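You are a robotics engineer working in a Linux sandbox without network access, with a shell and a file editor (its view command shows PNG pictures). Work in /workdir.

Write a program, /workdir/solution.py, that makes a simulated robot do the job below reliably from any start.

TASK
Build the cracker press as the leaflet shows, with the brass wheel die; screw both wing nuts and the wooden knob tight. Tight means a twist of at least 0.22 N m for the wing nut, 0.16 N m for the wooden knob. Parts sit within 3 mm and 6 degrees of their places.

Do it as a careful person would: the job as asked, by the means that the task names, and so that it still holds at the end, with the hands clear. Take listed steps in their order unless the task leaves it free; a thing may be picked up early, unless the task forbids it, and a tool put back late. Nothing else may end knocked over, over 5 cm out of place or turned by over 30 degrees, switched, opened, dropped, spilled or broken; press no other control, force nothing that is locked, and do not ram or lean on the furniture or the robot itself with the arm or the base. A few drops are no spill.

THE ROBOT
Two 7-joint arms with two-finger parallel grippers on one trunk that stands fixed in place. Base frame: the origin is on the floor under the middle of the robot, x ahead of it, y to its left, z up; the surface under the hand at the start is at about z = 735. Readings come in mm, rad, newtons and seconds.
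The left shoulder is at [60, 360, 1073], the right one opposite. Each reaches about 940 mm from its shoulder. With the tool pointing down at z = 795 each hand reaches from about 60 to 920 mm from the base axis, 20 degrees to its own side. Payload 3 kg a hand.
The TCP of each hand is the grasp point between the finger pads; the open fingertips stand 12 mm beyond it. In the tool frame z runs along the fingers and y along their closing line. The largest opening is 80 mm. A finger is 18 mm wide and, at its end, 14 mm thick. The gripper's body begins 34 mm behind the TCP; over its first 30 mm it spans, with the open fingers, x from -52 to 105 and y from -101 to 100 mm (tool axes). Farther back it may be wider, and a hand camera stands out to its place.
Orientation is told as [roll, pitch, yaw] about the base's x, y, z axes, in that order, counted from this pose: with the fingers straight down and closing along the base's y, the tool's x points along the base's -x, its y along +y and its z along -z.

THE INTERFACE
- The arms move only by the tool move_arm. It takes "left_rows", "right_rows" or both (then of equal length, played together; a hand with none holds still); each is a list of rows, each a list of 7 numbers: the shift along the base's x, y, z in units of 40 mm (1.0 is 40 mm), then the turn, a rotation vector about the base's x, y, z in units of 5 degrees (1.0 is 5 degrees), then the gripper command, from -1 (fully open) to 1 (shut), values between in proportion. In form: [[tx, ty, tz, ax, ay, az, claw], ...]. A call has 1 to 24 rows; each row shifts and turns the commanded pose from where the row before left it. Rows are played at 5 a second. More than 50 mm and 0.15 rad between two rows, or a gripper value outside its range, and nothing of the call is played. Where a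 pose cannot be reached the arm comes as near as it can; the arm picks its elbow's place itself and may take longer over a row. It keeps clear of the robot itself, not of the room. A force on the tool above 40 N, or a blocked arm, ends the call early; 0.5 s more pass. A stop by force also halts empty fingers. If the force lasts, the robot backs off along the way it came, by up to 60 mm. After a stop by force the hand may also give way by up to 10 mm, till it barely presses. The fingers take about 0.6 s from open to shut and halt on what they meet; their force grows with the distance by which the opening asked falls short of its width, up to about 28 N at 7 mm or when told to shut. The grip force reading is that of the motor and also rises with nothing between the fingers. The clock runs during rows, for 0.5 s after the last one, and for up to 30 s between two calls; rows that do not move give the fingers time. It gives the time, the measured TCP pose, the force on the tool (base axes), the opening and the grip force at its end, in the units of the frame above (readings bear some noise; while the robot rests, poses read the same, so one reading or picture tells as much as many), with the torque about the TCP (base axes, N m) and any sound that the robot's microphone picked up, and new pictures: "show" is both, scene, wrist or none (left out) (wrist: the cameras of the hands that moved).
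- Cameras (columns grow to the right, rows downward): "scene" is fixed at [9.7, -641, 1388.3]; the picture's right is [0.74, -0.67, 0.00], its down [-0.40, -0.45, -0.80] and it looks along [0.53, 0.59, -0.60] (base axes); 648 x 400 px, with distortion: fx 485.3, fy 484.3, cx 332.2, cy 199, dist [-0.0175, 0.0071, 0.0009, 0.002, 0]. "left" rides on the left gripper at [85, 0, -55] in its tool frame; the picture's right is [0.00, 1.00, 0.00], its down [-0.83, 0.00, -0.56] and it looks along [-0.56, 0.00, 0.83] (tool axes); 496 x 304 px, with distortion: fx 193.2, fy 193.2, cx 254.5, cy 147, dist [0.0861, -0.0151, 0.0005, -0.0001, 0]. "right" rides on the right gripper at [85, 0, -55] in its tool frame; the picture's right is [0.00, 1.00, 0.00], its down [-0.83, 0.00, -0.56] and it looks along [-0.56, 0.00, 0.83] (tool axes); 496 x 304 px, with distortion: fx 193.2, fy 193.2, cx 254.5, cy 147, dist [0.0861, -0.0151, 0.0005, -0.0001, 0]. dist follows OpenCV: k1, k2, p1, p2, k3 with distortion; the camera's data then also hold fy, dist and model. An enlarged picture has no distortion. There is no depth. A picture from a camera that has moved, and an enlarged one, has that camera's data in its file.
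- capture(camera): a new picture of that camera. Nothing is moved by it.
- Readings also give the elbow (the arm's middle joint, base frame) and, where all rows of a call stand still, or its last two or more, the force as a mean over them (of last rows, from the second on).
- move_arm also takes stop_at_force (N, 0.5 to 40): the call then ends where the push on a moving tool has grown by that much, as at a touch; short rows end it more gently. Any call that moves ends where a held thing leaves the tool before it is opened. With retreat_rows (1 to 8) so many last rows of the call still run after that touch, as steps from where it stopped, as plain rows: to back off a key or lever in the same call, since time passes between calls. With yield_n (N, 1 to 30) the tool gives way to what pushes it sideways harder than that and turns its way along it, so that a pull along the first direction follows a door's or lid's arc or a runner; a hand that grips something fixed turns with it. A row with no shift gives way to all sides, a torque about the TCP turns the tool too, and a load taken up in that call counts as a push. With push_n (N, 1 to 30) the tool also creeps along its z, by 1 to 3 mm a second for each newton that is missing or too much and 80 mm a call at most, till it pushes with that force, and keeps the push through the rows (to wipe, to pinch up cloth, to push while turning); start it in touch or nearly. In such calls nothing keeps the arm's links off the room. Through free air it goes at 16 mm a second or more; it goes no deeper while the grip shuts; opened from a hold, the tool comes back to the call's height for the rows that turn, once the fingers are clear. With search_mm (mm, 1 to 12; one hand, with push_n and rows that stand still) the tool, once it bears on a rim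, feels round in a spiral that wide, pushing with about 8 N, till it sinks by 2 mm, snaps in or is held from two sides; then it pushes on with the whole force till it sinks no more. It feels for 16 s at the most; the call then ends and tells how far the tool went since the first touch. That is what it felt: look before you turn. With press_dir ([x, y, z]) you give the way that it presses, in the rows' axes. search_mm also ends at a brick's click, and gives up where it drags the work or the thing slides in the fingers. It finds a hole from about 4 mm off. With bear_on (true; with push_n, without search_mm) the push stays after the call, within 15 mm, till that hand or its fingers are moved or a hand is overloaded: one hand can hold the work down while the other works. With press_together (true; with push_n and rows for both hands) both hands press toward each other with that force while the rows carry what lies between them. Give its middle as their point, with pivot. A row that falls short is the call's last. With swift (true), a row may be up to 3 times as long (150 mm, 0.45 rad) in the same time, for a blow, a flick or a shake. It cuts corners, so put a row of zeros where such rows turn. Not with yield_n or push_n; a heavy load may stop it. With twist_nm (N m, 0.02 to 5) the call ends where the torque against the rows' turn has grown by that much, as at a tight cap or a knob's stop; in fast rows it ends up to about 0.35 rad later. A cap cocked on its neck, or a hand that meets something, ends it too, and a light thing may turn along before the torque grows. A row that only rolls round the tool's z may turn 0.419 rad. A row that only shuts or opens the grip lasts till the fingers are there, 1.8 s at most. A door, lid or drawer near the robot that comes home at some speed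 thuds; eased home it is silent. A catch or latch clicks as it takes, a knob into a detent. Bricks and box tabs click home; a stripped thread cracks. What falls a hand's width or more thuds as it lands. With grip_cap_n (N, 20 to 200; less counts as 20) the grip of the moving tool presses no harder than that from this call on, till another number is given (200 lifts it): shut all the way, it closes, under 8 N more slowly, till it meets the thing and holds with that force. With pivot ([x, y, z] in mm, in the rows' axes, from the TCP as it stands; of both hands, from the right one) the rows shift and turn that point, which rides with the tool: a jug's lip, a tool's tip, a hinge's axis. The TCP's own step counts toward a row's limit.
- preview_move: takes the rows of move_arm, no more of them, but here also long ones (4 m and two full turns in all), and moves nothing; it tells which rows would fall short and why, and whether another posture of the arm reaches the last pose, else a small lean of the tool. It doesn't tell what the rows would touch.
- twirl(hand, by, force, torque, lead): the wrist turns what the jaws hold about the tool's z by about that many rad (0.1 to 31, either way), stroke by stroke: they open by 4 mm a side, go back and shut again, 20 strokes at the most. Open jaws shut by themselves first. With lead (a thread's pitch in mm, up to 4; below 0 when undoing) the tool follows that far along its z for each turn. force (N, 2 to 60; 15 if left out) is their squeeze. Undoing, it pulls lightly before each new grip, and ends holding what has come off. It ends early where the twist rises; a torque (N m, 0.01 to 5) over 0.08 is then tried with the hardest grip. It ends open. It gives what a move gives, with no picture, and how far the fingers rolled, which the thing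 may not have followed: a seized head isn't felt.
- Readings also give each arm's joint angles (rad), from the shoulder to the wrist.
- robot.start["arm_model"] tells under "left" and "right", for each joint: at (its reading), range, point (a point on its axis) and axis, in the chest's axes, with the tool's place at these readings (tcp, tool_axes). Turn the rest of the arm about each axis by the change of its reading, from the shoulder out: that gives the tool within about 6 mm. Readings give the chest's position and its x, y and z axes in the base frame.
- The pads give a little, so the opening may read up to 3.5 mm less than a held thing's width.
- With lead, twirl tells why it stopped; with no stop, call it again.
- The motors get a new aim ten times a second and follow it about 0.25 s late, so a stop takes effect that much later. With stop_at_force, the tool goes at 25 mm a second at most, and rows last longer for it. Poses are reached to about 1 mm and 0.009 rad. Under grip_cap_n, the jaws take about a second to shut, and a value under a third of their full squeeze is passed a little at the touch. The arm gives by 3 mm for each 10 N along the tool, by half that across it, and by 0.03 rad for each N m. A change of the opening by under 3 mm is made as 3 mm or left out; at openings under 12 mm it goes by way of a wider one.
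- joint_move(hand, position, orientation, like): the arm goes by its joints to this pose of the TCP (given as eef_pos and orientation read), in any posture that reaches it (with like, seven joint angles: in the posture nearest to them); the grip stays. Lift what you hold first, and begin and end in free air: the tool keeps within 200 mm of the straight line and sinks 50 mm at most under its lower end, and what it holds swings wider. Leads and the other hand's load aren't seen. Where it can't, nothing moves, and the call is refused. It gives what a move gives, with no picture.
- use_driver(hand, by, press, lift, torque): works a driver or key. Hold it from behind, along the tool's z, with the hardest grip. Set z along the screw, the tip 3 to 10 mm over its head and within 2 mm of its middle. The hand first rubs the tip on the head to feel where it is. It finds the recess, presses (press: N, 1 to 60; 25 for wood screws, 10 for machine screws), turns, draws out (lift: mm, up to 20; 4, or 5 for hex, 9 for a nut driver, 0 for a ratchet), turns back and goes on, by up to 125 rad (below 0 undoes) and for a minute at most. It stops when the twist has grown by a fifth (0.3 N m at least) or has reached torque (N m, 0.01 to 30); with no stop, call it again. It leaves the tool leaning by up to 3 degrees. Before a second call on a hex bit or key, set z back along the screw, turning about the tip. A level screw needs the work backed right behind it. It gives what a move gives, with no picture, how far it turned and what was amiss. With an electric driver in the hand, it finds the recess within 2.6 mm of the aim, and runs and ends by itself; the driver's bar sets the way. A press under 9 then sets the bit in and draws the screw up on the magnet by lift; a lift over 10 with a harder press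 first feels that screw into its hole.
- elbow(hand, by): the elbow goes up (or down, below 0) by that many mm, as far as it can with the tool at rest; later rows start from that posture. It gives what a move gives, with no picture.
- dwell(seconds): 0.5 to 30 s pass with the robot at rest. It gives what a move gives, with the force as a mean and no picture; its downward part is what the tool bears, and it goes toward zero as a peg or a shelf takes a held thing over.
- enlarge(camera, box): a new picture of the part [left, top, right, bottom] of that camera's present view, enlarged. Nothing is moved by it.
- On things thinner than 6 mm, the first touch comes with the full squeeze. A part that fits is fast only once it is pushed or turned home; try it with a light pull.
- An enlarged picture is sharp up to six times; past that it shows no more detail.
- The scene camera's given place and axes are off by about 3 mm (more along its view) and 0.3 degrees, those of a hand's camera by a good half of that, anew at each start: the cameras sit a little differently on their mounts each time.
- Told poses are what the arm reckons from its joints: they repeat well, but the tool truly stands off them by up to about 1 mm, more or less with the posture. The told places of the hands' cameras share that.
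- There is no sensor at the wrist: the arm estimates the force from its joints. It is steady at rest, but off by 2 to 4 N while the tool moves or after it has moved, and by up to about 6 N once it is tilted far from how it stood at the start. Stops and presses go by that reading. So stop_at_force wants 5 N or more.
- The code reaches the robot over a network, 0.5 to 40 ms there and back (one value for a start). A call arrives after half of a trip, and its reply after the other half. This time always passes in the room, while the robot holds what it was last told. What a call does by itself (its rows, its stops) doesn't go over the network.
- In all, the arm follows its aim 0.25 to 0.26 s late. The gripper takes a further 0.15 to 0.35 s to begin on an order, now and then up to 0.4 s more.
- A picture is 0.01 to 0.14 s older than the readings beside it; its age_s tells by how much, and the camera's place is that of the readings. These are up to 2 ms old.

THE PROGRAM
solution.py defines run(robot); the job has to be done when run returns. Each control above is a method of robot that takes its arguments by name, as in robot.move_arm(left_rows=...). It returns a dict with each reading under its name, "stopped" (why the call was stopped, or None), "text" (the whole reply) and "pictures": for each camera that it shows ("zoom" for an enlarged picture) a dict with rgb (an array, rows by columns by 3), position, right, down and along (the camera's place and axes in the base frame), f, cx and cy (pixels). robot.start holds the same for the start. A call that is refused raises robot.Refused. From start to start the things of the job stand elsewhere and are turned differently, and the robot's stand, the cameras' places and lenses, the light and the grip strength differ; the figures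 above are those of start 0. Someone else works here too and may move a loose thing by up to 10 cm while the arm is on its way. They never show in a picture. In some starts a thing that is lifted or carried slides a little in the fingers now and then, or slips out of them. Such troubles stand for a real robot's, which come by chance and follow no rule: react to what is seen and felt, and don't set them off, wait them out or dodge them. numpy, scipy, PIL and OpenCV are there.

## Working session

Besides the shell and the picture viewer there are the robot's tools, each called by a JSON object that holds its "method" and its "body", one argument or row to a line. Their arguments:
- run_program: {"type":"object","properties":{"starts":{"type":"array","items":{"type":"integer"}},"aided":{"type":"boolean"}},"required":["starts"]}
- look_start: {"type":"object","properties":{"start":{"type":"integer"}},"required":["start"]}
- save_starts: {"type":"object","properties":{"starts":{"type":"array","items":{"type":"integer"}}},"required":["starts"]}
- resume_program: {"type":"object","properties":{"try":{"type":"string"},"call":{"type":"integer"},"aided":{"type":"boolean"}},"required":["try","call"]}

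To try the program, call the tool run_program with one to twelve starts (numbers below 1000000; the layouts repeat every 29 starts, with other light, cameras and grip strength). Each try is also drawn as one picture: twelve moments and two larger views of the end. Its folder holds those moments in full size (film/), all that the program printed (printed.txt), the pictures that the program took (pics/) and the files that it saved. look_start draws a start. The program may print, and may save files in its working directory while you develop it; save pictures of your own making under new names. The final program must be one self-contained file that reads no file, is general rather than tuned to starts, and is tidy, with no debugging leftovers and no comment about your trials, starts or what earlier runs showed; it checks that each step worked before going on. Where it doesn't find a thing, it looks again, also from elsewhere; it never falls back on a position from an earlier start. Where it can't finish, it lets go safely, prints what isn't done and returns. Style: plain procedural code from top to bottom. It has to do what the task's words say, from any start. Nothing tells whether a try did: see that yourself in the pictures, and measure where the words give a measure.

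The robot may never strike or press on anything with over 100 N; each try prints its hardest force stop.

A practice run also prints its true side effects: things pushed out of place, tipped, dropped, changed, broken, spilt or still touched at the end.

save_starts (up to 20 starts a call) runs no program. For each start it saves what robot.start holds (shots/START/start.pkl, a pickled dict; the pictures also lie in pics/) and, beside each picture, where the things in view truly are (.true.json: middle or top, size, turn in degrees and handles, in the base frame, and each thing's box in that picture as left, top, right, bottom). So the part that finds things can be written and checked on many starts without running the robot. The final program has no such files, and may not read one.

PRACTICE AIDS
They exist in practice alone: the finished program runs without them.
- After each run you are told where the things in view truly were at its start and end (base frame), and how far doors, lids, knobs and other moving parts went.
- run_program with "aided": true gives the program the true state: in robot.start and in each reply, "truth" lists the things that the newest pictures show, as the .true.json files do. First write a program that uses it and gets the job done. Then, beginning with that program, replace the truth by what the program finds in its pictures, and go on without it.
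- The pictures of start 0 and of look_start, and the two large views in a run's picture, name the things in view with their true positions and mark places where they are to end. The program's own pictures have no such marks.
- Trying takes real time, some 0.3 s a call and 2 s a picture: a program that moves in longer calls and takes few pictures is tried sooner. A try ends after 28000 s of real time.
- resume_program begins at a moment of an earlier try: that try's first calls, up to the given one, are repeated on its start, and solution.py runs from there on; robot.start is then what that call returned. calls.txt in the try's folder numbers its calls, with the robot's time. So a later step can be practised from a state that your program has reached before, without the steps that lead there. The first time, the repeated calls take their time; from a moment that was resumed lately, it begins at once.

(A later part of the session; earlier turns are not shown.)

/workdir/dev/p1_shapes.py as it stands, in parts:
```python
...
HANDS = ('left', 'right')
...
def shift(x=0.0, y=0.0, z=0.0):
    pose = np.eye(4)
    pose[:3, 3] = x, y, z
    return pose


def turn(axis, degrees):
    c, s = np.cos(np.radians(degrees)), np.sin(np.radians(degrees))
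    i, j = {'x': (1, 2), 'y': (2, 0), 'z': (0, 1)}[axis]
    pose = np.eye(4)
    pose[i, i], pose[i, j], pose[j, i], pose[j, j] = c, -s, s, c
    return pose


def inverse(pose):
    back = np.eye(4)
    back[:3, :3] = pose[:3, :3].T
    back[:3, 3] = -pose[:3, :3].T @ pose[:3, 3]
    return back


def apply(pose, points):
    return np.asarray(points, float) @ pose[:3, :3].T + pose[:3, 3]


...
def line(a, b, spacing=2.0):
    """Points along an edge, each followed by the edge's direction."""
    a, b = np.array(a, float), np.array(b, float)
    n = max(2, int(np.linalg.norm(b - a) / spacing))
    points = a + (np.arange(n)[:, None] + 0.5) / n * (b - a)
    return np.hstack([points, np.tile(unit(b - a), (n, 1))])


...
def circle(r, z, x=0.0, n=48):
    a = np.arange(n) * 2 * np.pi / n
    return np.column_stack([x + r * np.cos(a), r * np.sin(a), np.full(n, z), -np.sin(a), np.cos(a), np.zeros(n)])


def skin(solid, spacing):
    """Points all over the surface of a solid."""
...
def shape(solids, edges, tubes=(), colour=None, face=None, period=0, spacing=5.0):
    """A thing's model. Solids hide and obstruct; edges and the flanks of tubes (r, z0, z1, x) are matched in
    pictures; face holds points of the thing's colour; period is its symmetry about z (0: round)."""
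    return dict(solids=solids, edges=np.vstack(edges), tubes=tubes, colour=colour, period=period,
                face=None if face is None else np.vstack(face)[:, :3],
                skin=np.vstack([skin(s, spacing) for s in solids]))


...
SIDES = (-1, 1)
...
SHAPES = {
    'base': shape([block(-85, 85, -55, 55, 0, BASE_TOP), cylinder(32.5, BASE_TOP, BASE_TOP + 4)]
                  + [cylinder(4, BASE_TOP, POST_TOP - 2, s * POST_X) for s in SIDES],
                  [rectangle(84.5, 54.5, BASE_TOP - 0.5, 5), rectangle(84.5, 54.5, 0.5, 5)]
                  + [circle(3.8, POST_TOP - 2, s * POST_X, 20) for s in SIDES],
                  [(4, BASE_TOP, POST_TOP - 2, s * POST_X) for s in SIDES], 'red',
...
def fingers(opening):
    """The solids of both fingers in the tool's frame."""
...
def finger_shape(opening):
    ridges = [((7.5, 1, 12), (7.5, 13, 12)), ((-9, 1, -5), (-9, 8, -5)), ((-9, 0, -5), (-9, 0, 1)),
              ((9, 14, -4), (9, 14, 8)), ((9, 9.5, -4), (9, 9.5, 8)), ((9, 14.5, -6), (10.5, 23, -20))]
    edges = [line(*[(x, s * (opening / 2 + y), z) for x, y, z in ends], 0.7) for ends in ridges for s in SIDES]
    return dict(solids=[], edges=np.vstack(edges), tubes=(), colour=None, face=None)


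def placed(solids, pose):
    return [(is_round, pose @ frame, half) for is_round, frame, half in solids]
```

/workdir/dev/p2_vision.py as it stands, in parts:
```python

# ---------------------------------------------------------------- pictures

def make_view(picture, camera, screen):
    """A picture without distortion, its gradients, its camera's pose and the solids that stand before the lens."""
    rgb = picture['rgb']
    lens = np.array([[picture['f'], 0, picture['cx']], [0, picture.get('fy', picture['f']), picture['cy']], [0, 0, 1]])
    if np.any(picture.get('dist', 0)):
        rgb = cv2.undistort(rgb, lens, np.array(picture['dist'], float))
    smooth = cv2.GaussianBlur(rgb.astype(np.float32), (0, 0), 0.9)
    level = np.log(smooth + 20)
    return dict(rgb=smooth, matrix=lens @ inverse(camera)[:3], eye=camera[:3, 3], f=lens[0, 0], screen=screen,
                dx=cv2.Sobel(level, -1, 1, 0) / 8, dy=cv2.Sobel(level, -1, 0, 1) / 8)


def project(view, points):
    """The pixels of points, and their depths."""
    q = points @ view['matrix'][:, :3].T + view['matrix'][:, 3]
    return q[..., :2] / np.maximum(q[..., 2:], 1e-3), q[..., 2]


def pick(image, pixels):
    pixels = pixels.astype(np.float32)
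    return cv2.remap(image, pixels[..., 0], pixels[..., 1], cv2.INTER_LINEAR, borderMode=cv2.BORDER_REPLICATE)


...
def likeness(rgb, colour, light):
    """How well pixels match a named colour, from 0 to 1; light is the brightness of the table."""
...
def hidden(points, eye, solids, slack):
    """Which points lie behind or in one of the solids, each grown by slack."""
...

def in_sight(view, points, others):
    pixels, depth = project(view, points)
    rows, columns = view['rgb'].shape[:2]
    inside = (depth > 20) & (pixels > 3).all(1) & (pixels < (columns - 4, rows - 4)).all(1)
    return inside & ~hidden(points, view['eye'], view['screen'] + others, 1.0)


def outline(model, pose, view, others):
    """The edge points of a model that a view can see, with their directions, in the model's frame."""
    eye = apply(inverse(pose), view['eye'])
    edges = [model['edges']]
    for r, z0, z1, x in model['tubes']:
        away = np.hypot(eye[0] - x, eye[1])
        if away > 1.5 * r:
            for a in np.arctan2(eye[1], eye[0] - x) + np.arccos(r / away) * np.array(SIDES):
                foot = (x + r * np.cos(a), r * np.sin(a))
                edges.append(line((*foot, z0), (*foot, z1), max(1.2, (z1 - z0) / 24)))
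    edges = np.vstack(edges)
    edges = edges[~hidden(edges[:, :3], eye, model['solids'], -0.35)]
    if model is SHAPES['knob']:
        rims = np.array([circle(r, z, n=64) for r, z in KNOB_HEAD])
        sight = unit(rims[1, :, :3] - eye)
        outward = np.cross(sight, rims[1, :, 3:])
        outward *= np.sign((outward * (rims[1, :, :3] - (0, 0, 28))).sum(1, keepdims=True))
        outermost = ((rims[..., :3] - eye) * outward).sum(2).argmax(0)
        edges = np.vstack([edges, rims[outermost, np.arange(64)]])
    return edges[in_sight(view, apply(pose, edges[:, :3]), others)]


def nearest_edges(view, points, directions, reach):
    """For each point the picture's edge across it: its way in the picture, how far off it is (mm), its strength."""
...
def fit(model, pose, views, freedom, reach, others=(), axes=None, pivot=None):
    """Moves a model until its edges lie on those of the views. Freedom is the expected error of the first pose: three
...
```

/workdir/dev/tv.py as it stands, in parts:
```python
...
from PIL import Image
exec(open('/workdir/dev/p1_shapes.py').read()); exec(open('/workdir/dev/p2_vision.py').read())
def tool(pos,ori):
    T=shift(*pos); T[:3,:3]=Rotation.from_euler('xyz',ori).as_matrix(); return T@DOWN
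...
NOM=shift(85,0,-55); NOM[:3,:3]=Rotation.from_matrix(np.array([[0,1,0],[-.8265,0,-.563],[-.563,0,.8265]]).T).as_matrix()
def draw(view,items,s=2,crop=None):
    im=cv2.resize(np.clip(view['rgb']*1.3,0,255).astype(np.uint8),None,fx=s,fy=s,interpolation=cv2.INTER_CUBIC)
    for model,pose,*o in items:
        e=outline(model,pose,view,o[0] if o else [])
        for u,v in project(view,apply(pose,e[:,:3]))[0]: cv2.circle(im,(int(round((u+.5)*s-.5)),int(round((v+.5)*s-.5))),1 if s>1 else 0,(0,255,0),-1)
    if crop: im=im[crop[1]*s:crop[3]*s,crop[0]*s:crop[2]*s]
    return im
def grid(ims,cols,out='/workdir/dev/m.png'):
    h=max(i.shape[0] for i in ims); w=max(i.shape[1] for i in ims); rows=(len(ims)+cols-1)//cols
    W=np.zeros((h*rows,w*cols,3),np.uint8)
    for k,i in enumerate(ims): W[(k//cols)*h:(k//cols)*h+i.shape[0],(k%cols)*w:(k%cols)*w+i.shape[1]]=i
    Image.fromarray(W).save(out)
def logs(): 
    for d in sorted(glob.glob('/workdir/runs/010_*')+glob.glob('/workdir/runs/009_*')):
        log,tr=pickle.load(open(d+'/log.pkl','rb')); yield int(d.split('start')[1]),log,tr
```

View /workdir/dev/m.png

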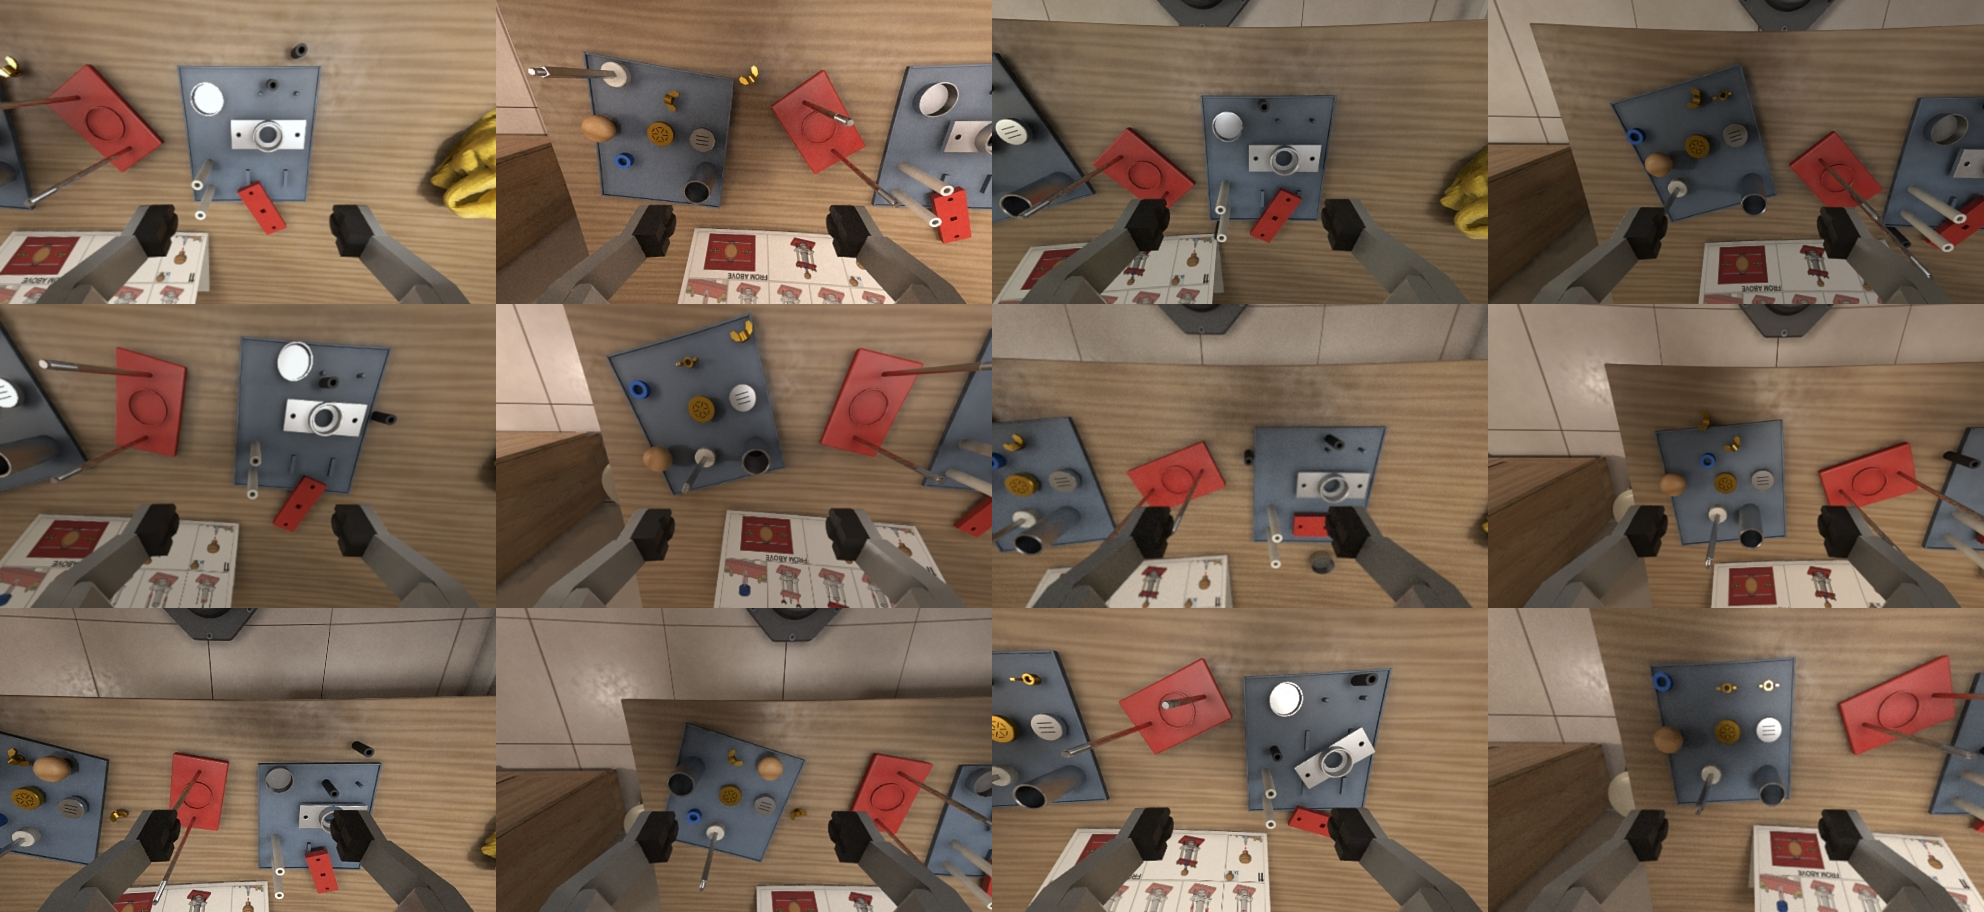

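```bash
cd /workdir/dev; cat > t.py <<'E'
from tv import *
acc=[];ims=[]
for s,log,tr in logs():
    for e in log:
        if e['tag']=='fingers':
            v=make_view(e['pic'],NOM,[]); m=finger_shape(e['w'])
            P,sc=fit(m,np.eye(4),[v],[3,3,3,0,0,0],4)
            # rectify about fitted finger: warp by homography of plane x=9
            if len(ims)<2 and s in (0,3) and e['hand']=='left' and not any(a==s for a in acc):
                acc.append(s); v2=dict(v); v2['rgb']=255*(np.clip(e['pic']['rgb'].astype(np.float32),0,255)/255)**0.5/1.3
                ims.append(draw(v2,[(m,P)],6,(20,90,160,250)))
grid(ims,2)
E
python t.py
```

```text
(no output)
```

View /workdir/dev/m.png

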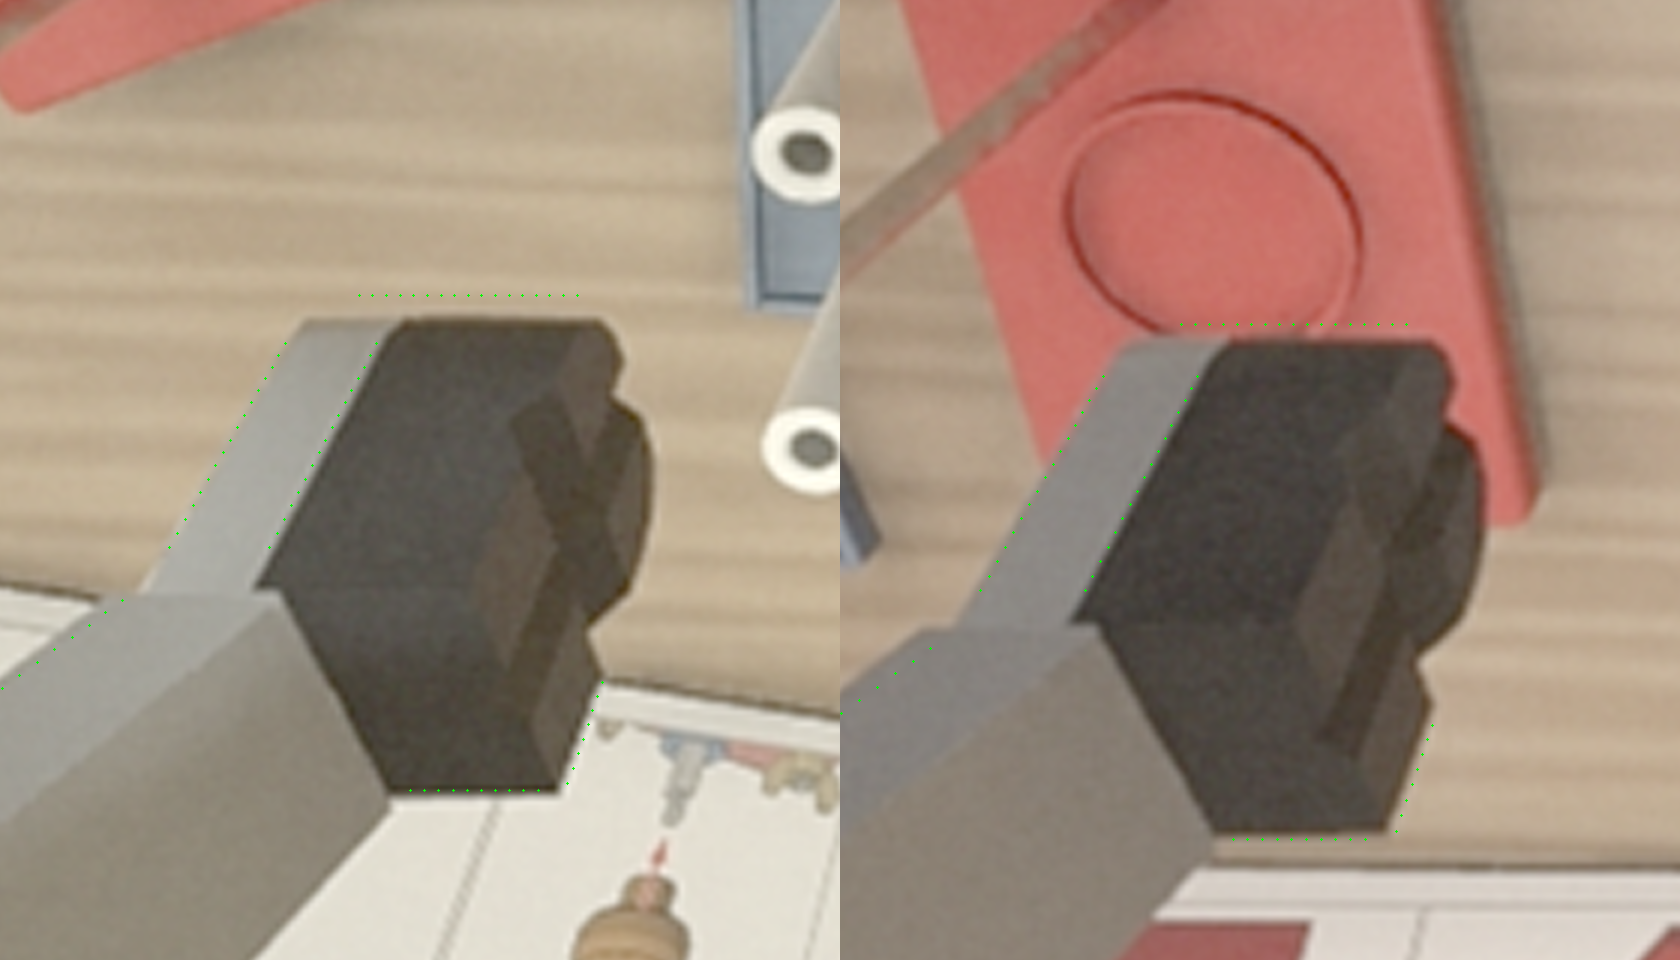

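```bash
cd /workdir/dev; python - <<'E'
import re
s=open('p2_vision.py').read()
s=s.replace("    level = np.log(smooth + 20)\n","    level = smooth / (np.median(smooth) + 20)\n")
open('p2_vision.py','w').write(s)
E
cat > t.py <<'E'
from tv import *
# ridge: ends, and the coordinate that is adjusted
R=[[[(8.5,2,9),(8.5,13,9)],2],[[(-9,1,-5),(-9,8,-5)],2],[[(-9,0,-4.5),(-9,0,0)],1],
   [[(9,14,-4),(9,14,7)],1],[[(9,9.5,-4),(9,9.5,7)],1],[[(9,16,-7),(10,22,-17)],1],[[(8,10,-6),(-8,10,-6)],1]]
R=[[np.array(a,float),k] for a,k in R]
def model(w,idx=None):
    edges=[line(*[(x,s*(w/2+y),z) for x,y,z in R[i][0]],0.7) for i in (range(len(R)) if idx is None else [idx]) for s in SIDES]
    return dict(solids=[],edges=np.vstack(edges),tubes=())
D=[(s,e['hand'],make_view(e['pic'],NOM,[]),e['w']) for s,log,tr in logs() for e in log if e['tag']=='fingers']
for it in range(6):
    Ps=[fit(model(w),np.eye(4),[v],[3,3,3,0,0,0],4) for s,h,v,w in D]
    T=np.array([p[0][:3,3] for p in Ps]); mean=T.mean(0)
    out=[]
    for i in range(len(R)):
        ds=[]
        for (s,h,v,w),(P,sc) in zip(D,Ps):
            e=model(w,i)['edges']; slope,off,st,_=nearest_edges(v,apply(P,e[:,:3]),e[:,3:],1.5)
            g=slope[:,R[i][1]]*(np.sign(e[:,1]) if R[i][1]==1 else 1)
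            ds.append(np.median(off/g))
        out.append((round(np.median(ds),2),round(np.std(ds),2)))
        R[i][0][:,R[i][1]]+=np.median(ds)
    for r in R: r[0][:,0]+=mean[0]*.7; r[0][:,2]+=mean[2]*.7
    print(np.round(mean,2),np.round(T.std(0),2),np.mean([p[1] for p in Ps]).round(2),out)
for r in R: print(np.round(r[0],1).tolist())
d={}
for (s,h,v,w),(P,sc) in zip(D,Ps): d.setdefault((s,h),[]).append(P[:3,3])
dd=np.array([a[0]-a[1] for a in d.values() if len(a)==2]); print(dd.std(0),np.abs(dd).max(0))
print([round(w,1) for s,h,v,w in D][:10], min(p[1] for p in Ps))
E
python t.py
```

```text
[-0.29  0.32  1.6 ] [1.53 0.73 1.3 ] 0.68 [(np.float64(-0.64), np.float64(0.21)), (np.float64(0.26), np.float64(0.31)), (np.float64(0.37), np.float64(0.06)), (np.float64(0.38), np.float64(0.11)), (np.float64(0.09), np.float64(0.1)), (np.float64(-0.52), np.float64(0.15)), (np.float64(-0.23), np.float64(0.09))]
[-0.11  0.31  0.45] [1.49 0.72 1.31] 0.84 [(np.float64(0.0), np.float64(0.05)), (np.float64(0.19), np.float64(0.29)), (np.float64(0.01), np.float64(0.04)), (np.float64(0.02), np.float64(0.06)), (np.float64(0.02), np.float64(0.03)), (np.float64(-0.04), np.float64(0.1)), (np.float64(-0.01), np.float64(0.03))]
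[-0.04  0.31  0.13] [1.49 0.72 1.31] 0.84 [(np.float64(0.0), np.float64(0.05)), (np.float64(0.02), np.float64(0.31)), (np.float64(0.0), np.float64(0.04)), (np.float64(0.01), np.float64(0.06)), (np.float64(0.01), np.float64(0.03)), (np.float64(-0.0), np.float64(0.1)), (np.float64(-0.0), np.float64(0.03))]
[-0.02  0.31  0.04] [1.49 0.72 1.31] 0.84 [(np.float64(0.0), np.float64(0.05)), (np.float64(-0.0), np.float64(0.32)), (np.float64(0.0), np.float64(0.04)), (np.float64(0.01), np.float64(0.06)), (np.float64(0.0), np.float64(0.03)), (np.float64(0.0), np.float64(0.1)), (np.float64(-0.0), np.float64(0.03))]
[-0.01  0.31  0.01] [1.49 0.72 1.31] 0.84 [(np.float64(0.0), np.float64(0.05)), (np.float64(0.0), np.float64(0.33)), (np.float64(0.0), np.float64(0.04)), (np.float64(0.0), np.float64(0.06)), (np.float64(0.0), np.float64(0.03)), (np.float64(0.01), np.float64(0.1)), (np.float64(-0.0), np.float64(0.03))]
[-0.01  0.31  0.  ] [1.49 0.72 1.31] 0.84 [(np.float64(0.01), np.float64(0.05)), (np.float64(0.0), np.float64(0.32)), (np.float64(0.0), np.float64(0.04)), (np.float64(0.0), np.float64(0.06)), (np.float64(0.0), np.float64(0.03)), (np.float64(0.01), np.float64(0.09)), (np.float64(-0.0), np.float64(0.03))]
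[[8.2, 2.0, 9.9], [8.2, 13.0, 9.9]]
[[-9.3, 1.0, -3.0], [-9.3, 8.0, -3.0]]
[[-9.3, 0.4, -2.9], [-9.3, 0.4, 1.6]]
[[8.7, 14.4, -2.4], [8.7, 14.4, 8.6]]
[[8.7, 9.6, -2.4], [8.7, 9.6, 8.6]]
[[8.7, 15.5, -5.4], [9.7, 21.5, -15.4]]
[[7.7, 9.8, -4.4], [-8.3, 9.8, -4.4]]
[0.04033641 0.0305788  0.01632877] [0.1176666  0.05271243 0.03714116]
[80.0, 80.0, 80.1, 80.1, 80.0, 80.0, 80.0, 80.0, 79.9, 79.9] 0.7700796001944544
```

```bash
cd /workdir/dev; python - <<'E'
s=open('p1_shapes.py').read()
a=s.index("    ridges = [((7.5"); b=s.index("    edges = [line(*[(x, s * (opening")
s=s[:a]+"""    ridges = [((8.2, 2, 9.9), (8.2, 13, 9.9)), ((-9.3, 0.4, -2.9), (-9.3, 0.4, 1.6)),
              ((8.7, 14.4, -2.4), (8.7, 14.4, 8.6)), ((8.7, 9.6, -2.4), (8.7, 9.6, 8.6)),
              ((8.7, 15.5, -5.4), (9.7, 21.5, -15.4)), ((7.7, 9.8, -4.4), (-8.3, 9.8, -4.4))]
"""+s[b:]
open('p1_shapes.py','w').write(s)
E
cat > t.py <<'E'
from tv import *
out=[]
for s,log,tr in logs():
    for h in HANDS:
        r={}
        for e in log:
            if e['hand']==h and e['tag'] in('fingers','wide0'):
                v=make_view(e['pic'],NOM,[]); P,sc=fit(finger_shape(e['w']),np.eye(4),[v],[3,3,3,0,0,0],4); r[e['tag']]=P[:3,3]
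        out.append(np.r_[r['fingers'],r['wide0']-r['fingers']])
out=np.array(out); print(out.mean(0).round(2),out.std(0).round(2))
e=[e for e in log if e['tag']=='fingers'][0]; print({k:v for k,v in e['pic'].items() if k!='rgb'})
e=log[0]; print({k:v for k,v in e['pic'].items() if k!='rgb'})
print(set(t['name'] for s,log,tr in logs() for t in tr))
E
python t.py
```

```text
[ 0.03  0.26 -0.01 -0.03 -0.07 -0.01] [1.47 0.72 1.32 0.04 0.03 0.02]
{'position': array([ 431.8,  200.5, 1114.8]), 'right': array([-0.0018,  1.    ,  0.0011]), 'down': array([0.9447, 0.0013, 0.3279]), 'along': array([ 0.3279,  0.0015, -0.9447]), 'f': 323.2, 'cx': 247.1, 'cy': 52.0, 'age_s': 0.052}
{'position': array([ 431.8,  200.5, 1114.8]), 'right': array([-0.0018,  1.    ,  0.0011]), 'down': array([0.9447, 0.0013, 0.3279]), 'along': array([ 0.3279,  0.0016, -0.9447]), 'f': 193.2, 'cx': 254.5, 'cy': 147.0, 'fy': 193.2, 'dist': array([ 0.0861, -0.0151,  0.0005, -0.0001,  0.    ]), 'model': 'radial', 'age_s': 0.042}
{'wing nut', 'steel ribbon die', 'red top plate', 'brass wheel die', 'long white spacer', 'plunger', 'steel drip dish', 'blue stop ring', 'short black spacer', 'press barrel', 'press parts tray', 'die holder', 'wooden knob', 'press fittings tray', 'press base'}
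```

```bash
cd /workdir/dev; cat > t.py <<'E'
from tv import *
# colour statistics of every kind as the surveys saw it
NAMES={'press base':'base','steel drip dish':'dish','short black spacer':'black spacer','long white spacer':'white spacer','die holder':'holder','red top plate':'top plate','brass wheel die':'die','steel ribbon die':'spare die','press barrel':'barrel','plunger':'plunger','blue stop ring':'ring','wing nut':'nut','wooden knob':'knob','press parts tray':'left tray','press fittings tray':'right tray'}
def views_of(log):
    mount={}
    for h in HANDS:
        e=[e for e in log if e['hand']==h and e['tag']=='fingers'][0]
        P,sc=fit(finger_shape(e['w']),np.eye(4),[make_view(e['pic'],NOM,[])],[3,3,3,0,0,0],4); mount[h]=inverse(P)@NOM
    out=[]
    for e in log:
        if e['tag'].startswith('wide'):
            T=tool(e['pos'],e['ori']); out.append(make_view(e['pic'],T@mount[e['hand']],placed(fingers(e['w']),T)))
    return out
def true_pose(t):
    return shift(t['centre'][0],t['centre'][1],t['centre'][2]-t['size'][2]/2)@turn('z',t['yaw'])
if __name__=='__main__':
  st={}
  for s,log,tr in logs():
    V=views_of(log)
    for t in tr:
        k=NAMES[t['name']]
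        if 'tray' in k or t['tilt']>0 and k!='top plate': continue
        m=SHAPES[k]; P=true_pose(t)
        for v in V:
            eye=apply(inverse(P),v['eye']); pts=m['skin'][~hidden(m['skin'],eye,m['solids'],-0.35)]
            pts=apply(P,pts); pts=pts[in_sight(v,pts,[])]
            if len(pts)>10:
                c=pick(v['rgb'],project(v,pts)[0][None])[0]; light=np.median(v['rgb'])
                st.setdefault(k,[]).append(np.r_[np.median(c,0)/light,likeness(c,m['colour'],light).mean()])
    for v in V:
        st.setdefault('all',[]).append(np.r_[np.median(v['rgb'].reshape(-1,3),0)/np.median(v['rgb']),0])
  np.set_printoptions(precision=2,suppress=True,linewidth=200)
  for k,a in st.items():
    a=np.array(a); r,g,b=a[:,:3].T
    f=lambda x: np.percentile(x,[5,50,95])
    print('%-13s'%k,'lvl',f(a[:,:3].mean(1)),'g/r',f(g/r),'b/g',f(b/g),'like',f(a[:,3]))
E
python t.py; cp t.py tv2.py
```

```text
base          lvl [0.16 0.88 1.18] g/r [nan nan nan] b/g [nan nan nan] like [0.31 0.81 0.89]
dish          lvl [0.   1.02 2.04] g/r [nan nan nan] b/g [nan nan nan] like [0.91 1.   1.  ]
black spacer  lvl [0.   0.47 0.71] g/r [nan nan nan] b/g [nan nan nan] like [0.09 0.44 1.  ]
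white spacer  lvl [0.   1.09 1.43] g/r [nan nan nan] b/g [nan nan nan] like [0.01 0.56 0.9 ]
holder        lvl [0.   1.5  2.39] g/r [nan nan nan] b/g [nan nan nan] like [1. 1. 1.]
top plate     lvl [0.   0.81 1.02] g/r [nan nan nan] b/g [nan nan nan] like [0.12 0.87 0.96]
die           lvl [0.   0.69 2.07] g/r [nan nan nan] b/g [nan nan nan] like [0.   0.47 0.57]
barrel        lvl [0.   0.7  0.88] g/r [nan nan nan] b/g [nan nan nan] like [0.96 1.   1.  ]
plunger       lvl [0.   1.03 1.29] g/r [nan nan nan] b/g [nan nan nan] like [0.   0.48 0.75]
ring          lvl [0.32 0.72 0.97] g/r [1.22 1.34 1.62] b/g [1.28 1.46 1.65] like [0.28 0.56 0.72]
knob          lvl [0.   1.01 1.31] g/r [nan nan nan] b/g [nan nan nan] like [0.   0.76 0.9 ]
all           lvl [1.   1.04 1.1 ] g/r [0.79 0.82 0.88] b/g [0.75 0.8  0.85] like [0. 0. 0.]
nut           lvl [0.   0.66 1.58] g/r [nan nan nan] b/g [nan nan nan] like [0.   0.09 0.25]
spare die     lvl [0.04 1.1  2.23] g/r [nan nan nan] b/g [nan nan nan] like [1. 1. 1.]/workdir/dev/t.py:36: RuntimeWarning: invalid value encountered in divide
  print('%-13s'%k,'lvl',f(a[:,:3].mean(1)),'g/r',f(g/r),'b/g',f(b/g),'like',f(a[:,3]))
```

```bash
cd /workdir/dev; python - <<'E'
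s=open('p2_vision.py').read()
a=s.index("def make_view"); b=s.index("def project")
s=s[:a]+'''def make_view(picture, camera, screen, wood):
    """A picture without distortion or colour cast (wood is the table's colour in it), with its gradients, its camera
    and a mask of the pixels that none of the solids in screen covers."""
    rows, columns = picture['rgb'].shape[:2]
    lens = np.array([[picture['f'], 0, picture['cx']], [0, picture.get('fy', picture['f']), picture['cy']], [0, 0, 1]])
    bend = np.array(picture.get('dist', np.zeros(5)), float)
    source = cv2.initUndistortRectifyMap(lens, bend, None, lens, (columns, rows), cv2.CV_32FC2)[0]
    rgb = cv2.GaussianBlur(pick(picture['rgb'].astype(np.float32), source), (0, 0), 0.9) * np.float32(WOOD / wood)
    clear = ((source > 2) & (source < (columns - 3, rows - 3))).all(2).astype(np.uint8)
    view = dict(rgb=rgb, clear=clear, matrix=lens @ inverse(camera)[:3], eye=camera[:3, 3], f=lens[0, 0],
                dx=cv2.Sobel(rgb, -1, 1, 0) / 8, dy=cv2.Sobel(rgb, -1, 0, 1) / 8)
    for is_round, frame, half in screen:
        corners = project(view, skin((is_round, frame, half + 1), 8))[0]
        cv2.fillConvexPoly(clear, cv2.convexHull(np.clip(corners, -1e4, 1e4).round().astype(np.int32)), 0)
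    return view


'''+s[b:]
s=s.replace("# ---------------------------------------------------------------- pictures\n","# ---------------------------------------------------------------- pictures\n\nWOOD = np.array([1.22, 1.0, 0.8])\n\n")
a=s.index("def in_sight"); b=s.index("def outline")
s=s[:a]+'''def in_sight(view, points, others):
    pixels, depth = project(view, points)
    rows, columns = view['clear'].shape
    u, v = np.clip(pixels.round(), 0, (columns - 1, rows - 1)).astype(int).T
    seen = (depth > 20) & (view['clear'][v, u] > 0)
    seen[seen] = ~hidden(points[seen], view['eye'], others, 1.0)
    return seen


'''+s[b:]
open('p2_vision.py','w').write(s)
s=open('tv.py').read()
s=s.replace("view['rgb']*1.3","view['rgb']*130")
s+='''
NAMES={'press base':'base','steel drip dish':'dish','short black spacer':'black spacer','long white spacer':'white spacer','die holder':'holder','red top plate':'top plate','brass wheel die':'die','steel ribbon die':'spare die','press barrel':'barrel','plunger':'plunger','blue stop ring':'ring','wing nut':'nut','wooden knob':'knob','press parts tray':'left tray','press fittings tray':'right tray'}
def views_of(log):
    mount={};wood={}
    for h in HANDS:
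        e=[e for e in log if e['hand']==h and e['tag']=='wide0'][0]; wood[h]=np.median(e['pic']['rgb'],(0,1))
        e=[e for e in log if e['hand']==h and e['tag']=='fingers'][0]
        P,sc=fit(finger_shape(e['w']),np.eye(4),[make_view(e['pic'],NOM,[],wood[h])],[3,3,3,0,0,0],4); mount[h]=inverse(P)@NOM
    out=[]
    for e in log:
        if e['tag'].startswith('wide'):
            T=tool(e['pos'],e['ori']); out.append(make_view(e['pic'],T@mount[e['hand']],placed(fingers(e['w']),T),wood[e['hand']]))
    return out
def true_pose(t):
    return shift(t['centre'][0],t['centre'][1],t['centre'][2]-t['size'][2]/2)@turn('z',t['yaw'])
np.set_printoptions(precision=2,suppress=True,linewidth=200)
'''
open('tv.py','w').write(s)
E
cat > t.py <<'E'
from tv import *
import matplotlib; matplotlib.use('Agg'); import matplotlib.pyplot as plt
st={}
for s,log,tr in logs():
    V=views_of(log)
    for v in V[:3]:
        st.setdefault('all',[]).append(v['rgb'][v['clear']>0][::300])
    for t in tr:
        k=NAMES[t['name']]
        if t['tilt']>0 and k not in('top plate','nut'): continue
        m=SHAPES[k]; P=true_pose(t)
        for v in V:
            if np.linalg.norm(v['eye']-P[:3,3])>460: continue
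            eye=apply(inverse(P),v['eye']); pts=m['face']
            pts=apply(P,pts); pts=pts[in_sight(v,pts,[])]
            if len(pts)>3: st.setdefault(k,[]).append(pick(v['rgb'],project(v,pts)[0][None])[0])
fig,ax=plt.subplots(4,4,figsize=(18,13))
for a,(k,c) in zip(ax.flat,st.items()):
    c=np.vstack(c); c=c[np.random.permutation(len(c))[:1500]]; d=c+.04
    a.scatter(np.log(d[:,1]/d[:,0]),np.log(d[:,2]/d[:,1]),c=np.clip(c/1.8,0,1),s=8); a.set_title(k+' lvl '+str(np.percentile(c.mean(1),[10,50,90]))); a.set_xlim(-1.5,.7); a.set_ylim(-1.7,.8); a.grid()
plt.tight_layout(); plt.savefig('m.png',dpi=80)
E
python t.py
```

```text
Traceback (most recent call last):
  File "/workdir/dev/t.py", line 2, in <module>
    import matplotlib; matplotlib.use('Agg'); import matplotlib.pyplot as plt
    ^^^^^^^^^^^^^^^^^
ModuleNotFoundError: No module named 'matplotlib'
```

View /workdir/dev/m.png

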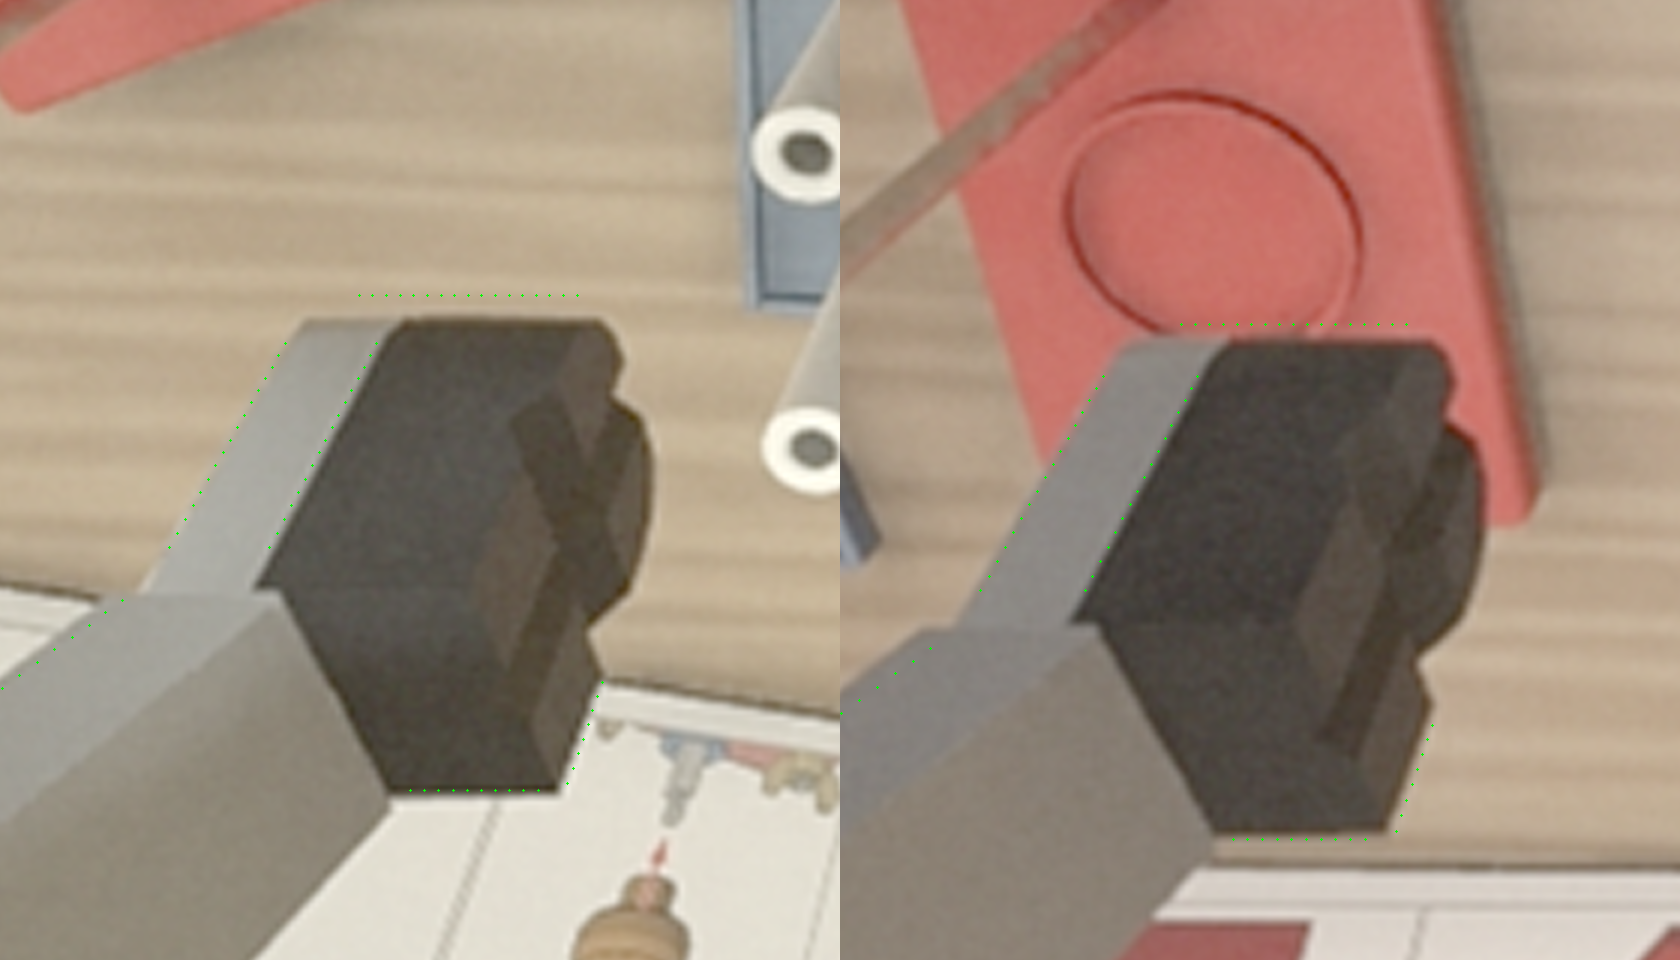

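```bash
cd /workdir/dev; python - <<'E'
s=open('t.py').read()
s=s.replace("import matplotlib; matplotlib.use('Agg'); import matplotlib.pyplot as plt\n","")
s=s[:s.index("fig,ax")]+'''ims=[]
for k,c in st.items():
    c=np.vstack(c); c=c[np.random.permutation(len(c))[:1500]]; d=c+.04
    im=np.full((300,300,3),255,np.uint8); X=lambda u:int((u+1.5)*130); Y=lambda v:int((0.8-v)*120)
    for g in (-1.5,-1,-.5,0,.5): cv2.line(im,(X(g),0),(X(g),299),(200,200,200) if g else (0,0,0)); cv2.line(im,(0,Y(g)),(299,Y(g)),(200,200,200) if g else (0,0,0))
    for p,q in zip(d,c): cv2.circle(im,(X(np.log(p[1]/p[0])),Y(np.log(p[2]/p[1]))),1,tuple(int(x) for x in np.clip(q*130,0,230)),-1)
    cv2.putText(im,k+str(np.percentile(c.mean(1),[10,50,90])),(2,14),0,.45,(0,0,0)); ims.append(im)
grid(ims,4)
'''
open('t.py','w').write(s)
E
python t.py
```

```text
(no output)
```

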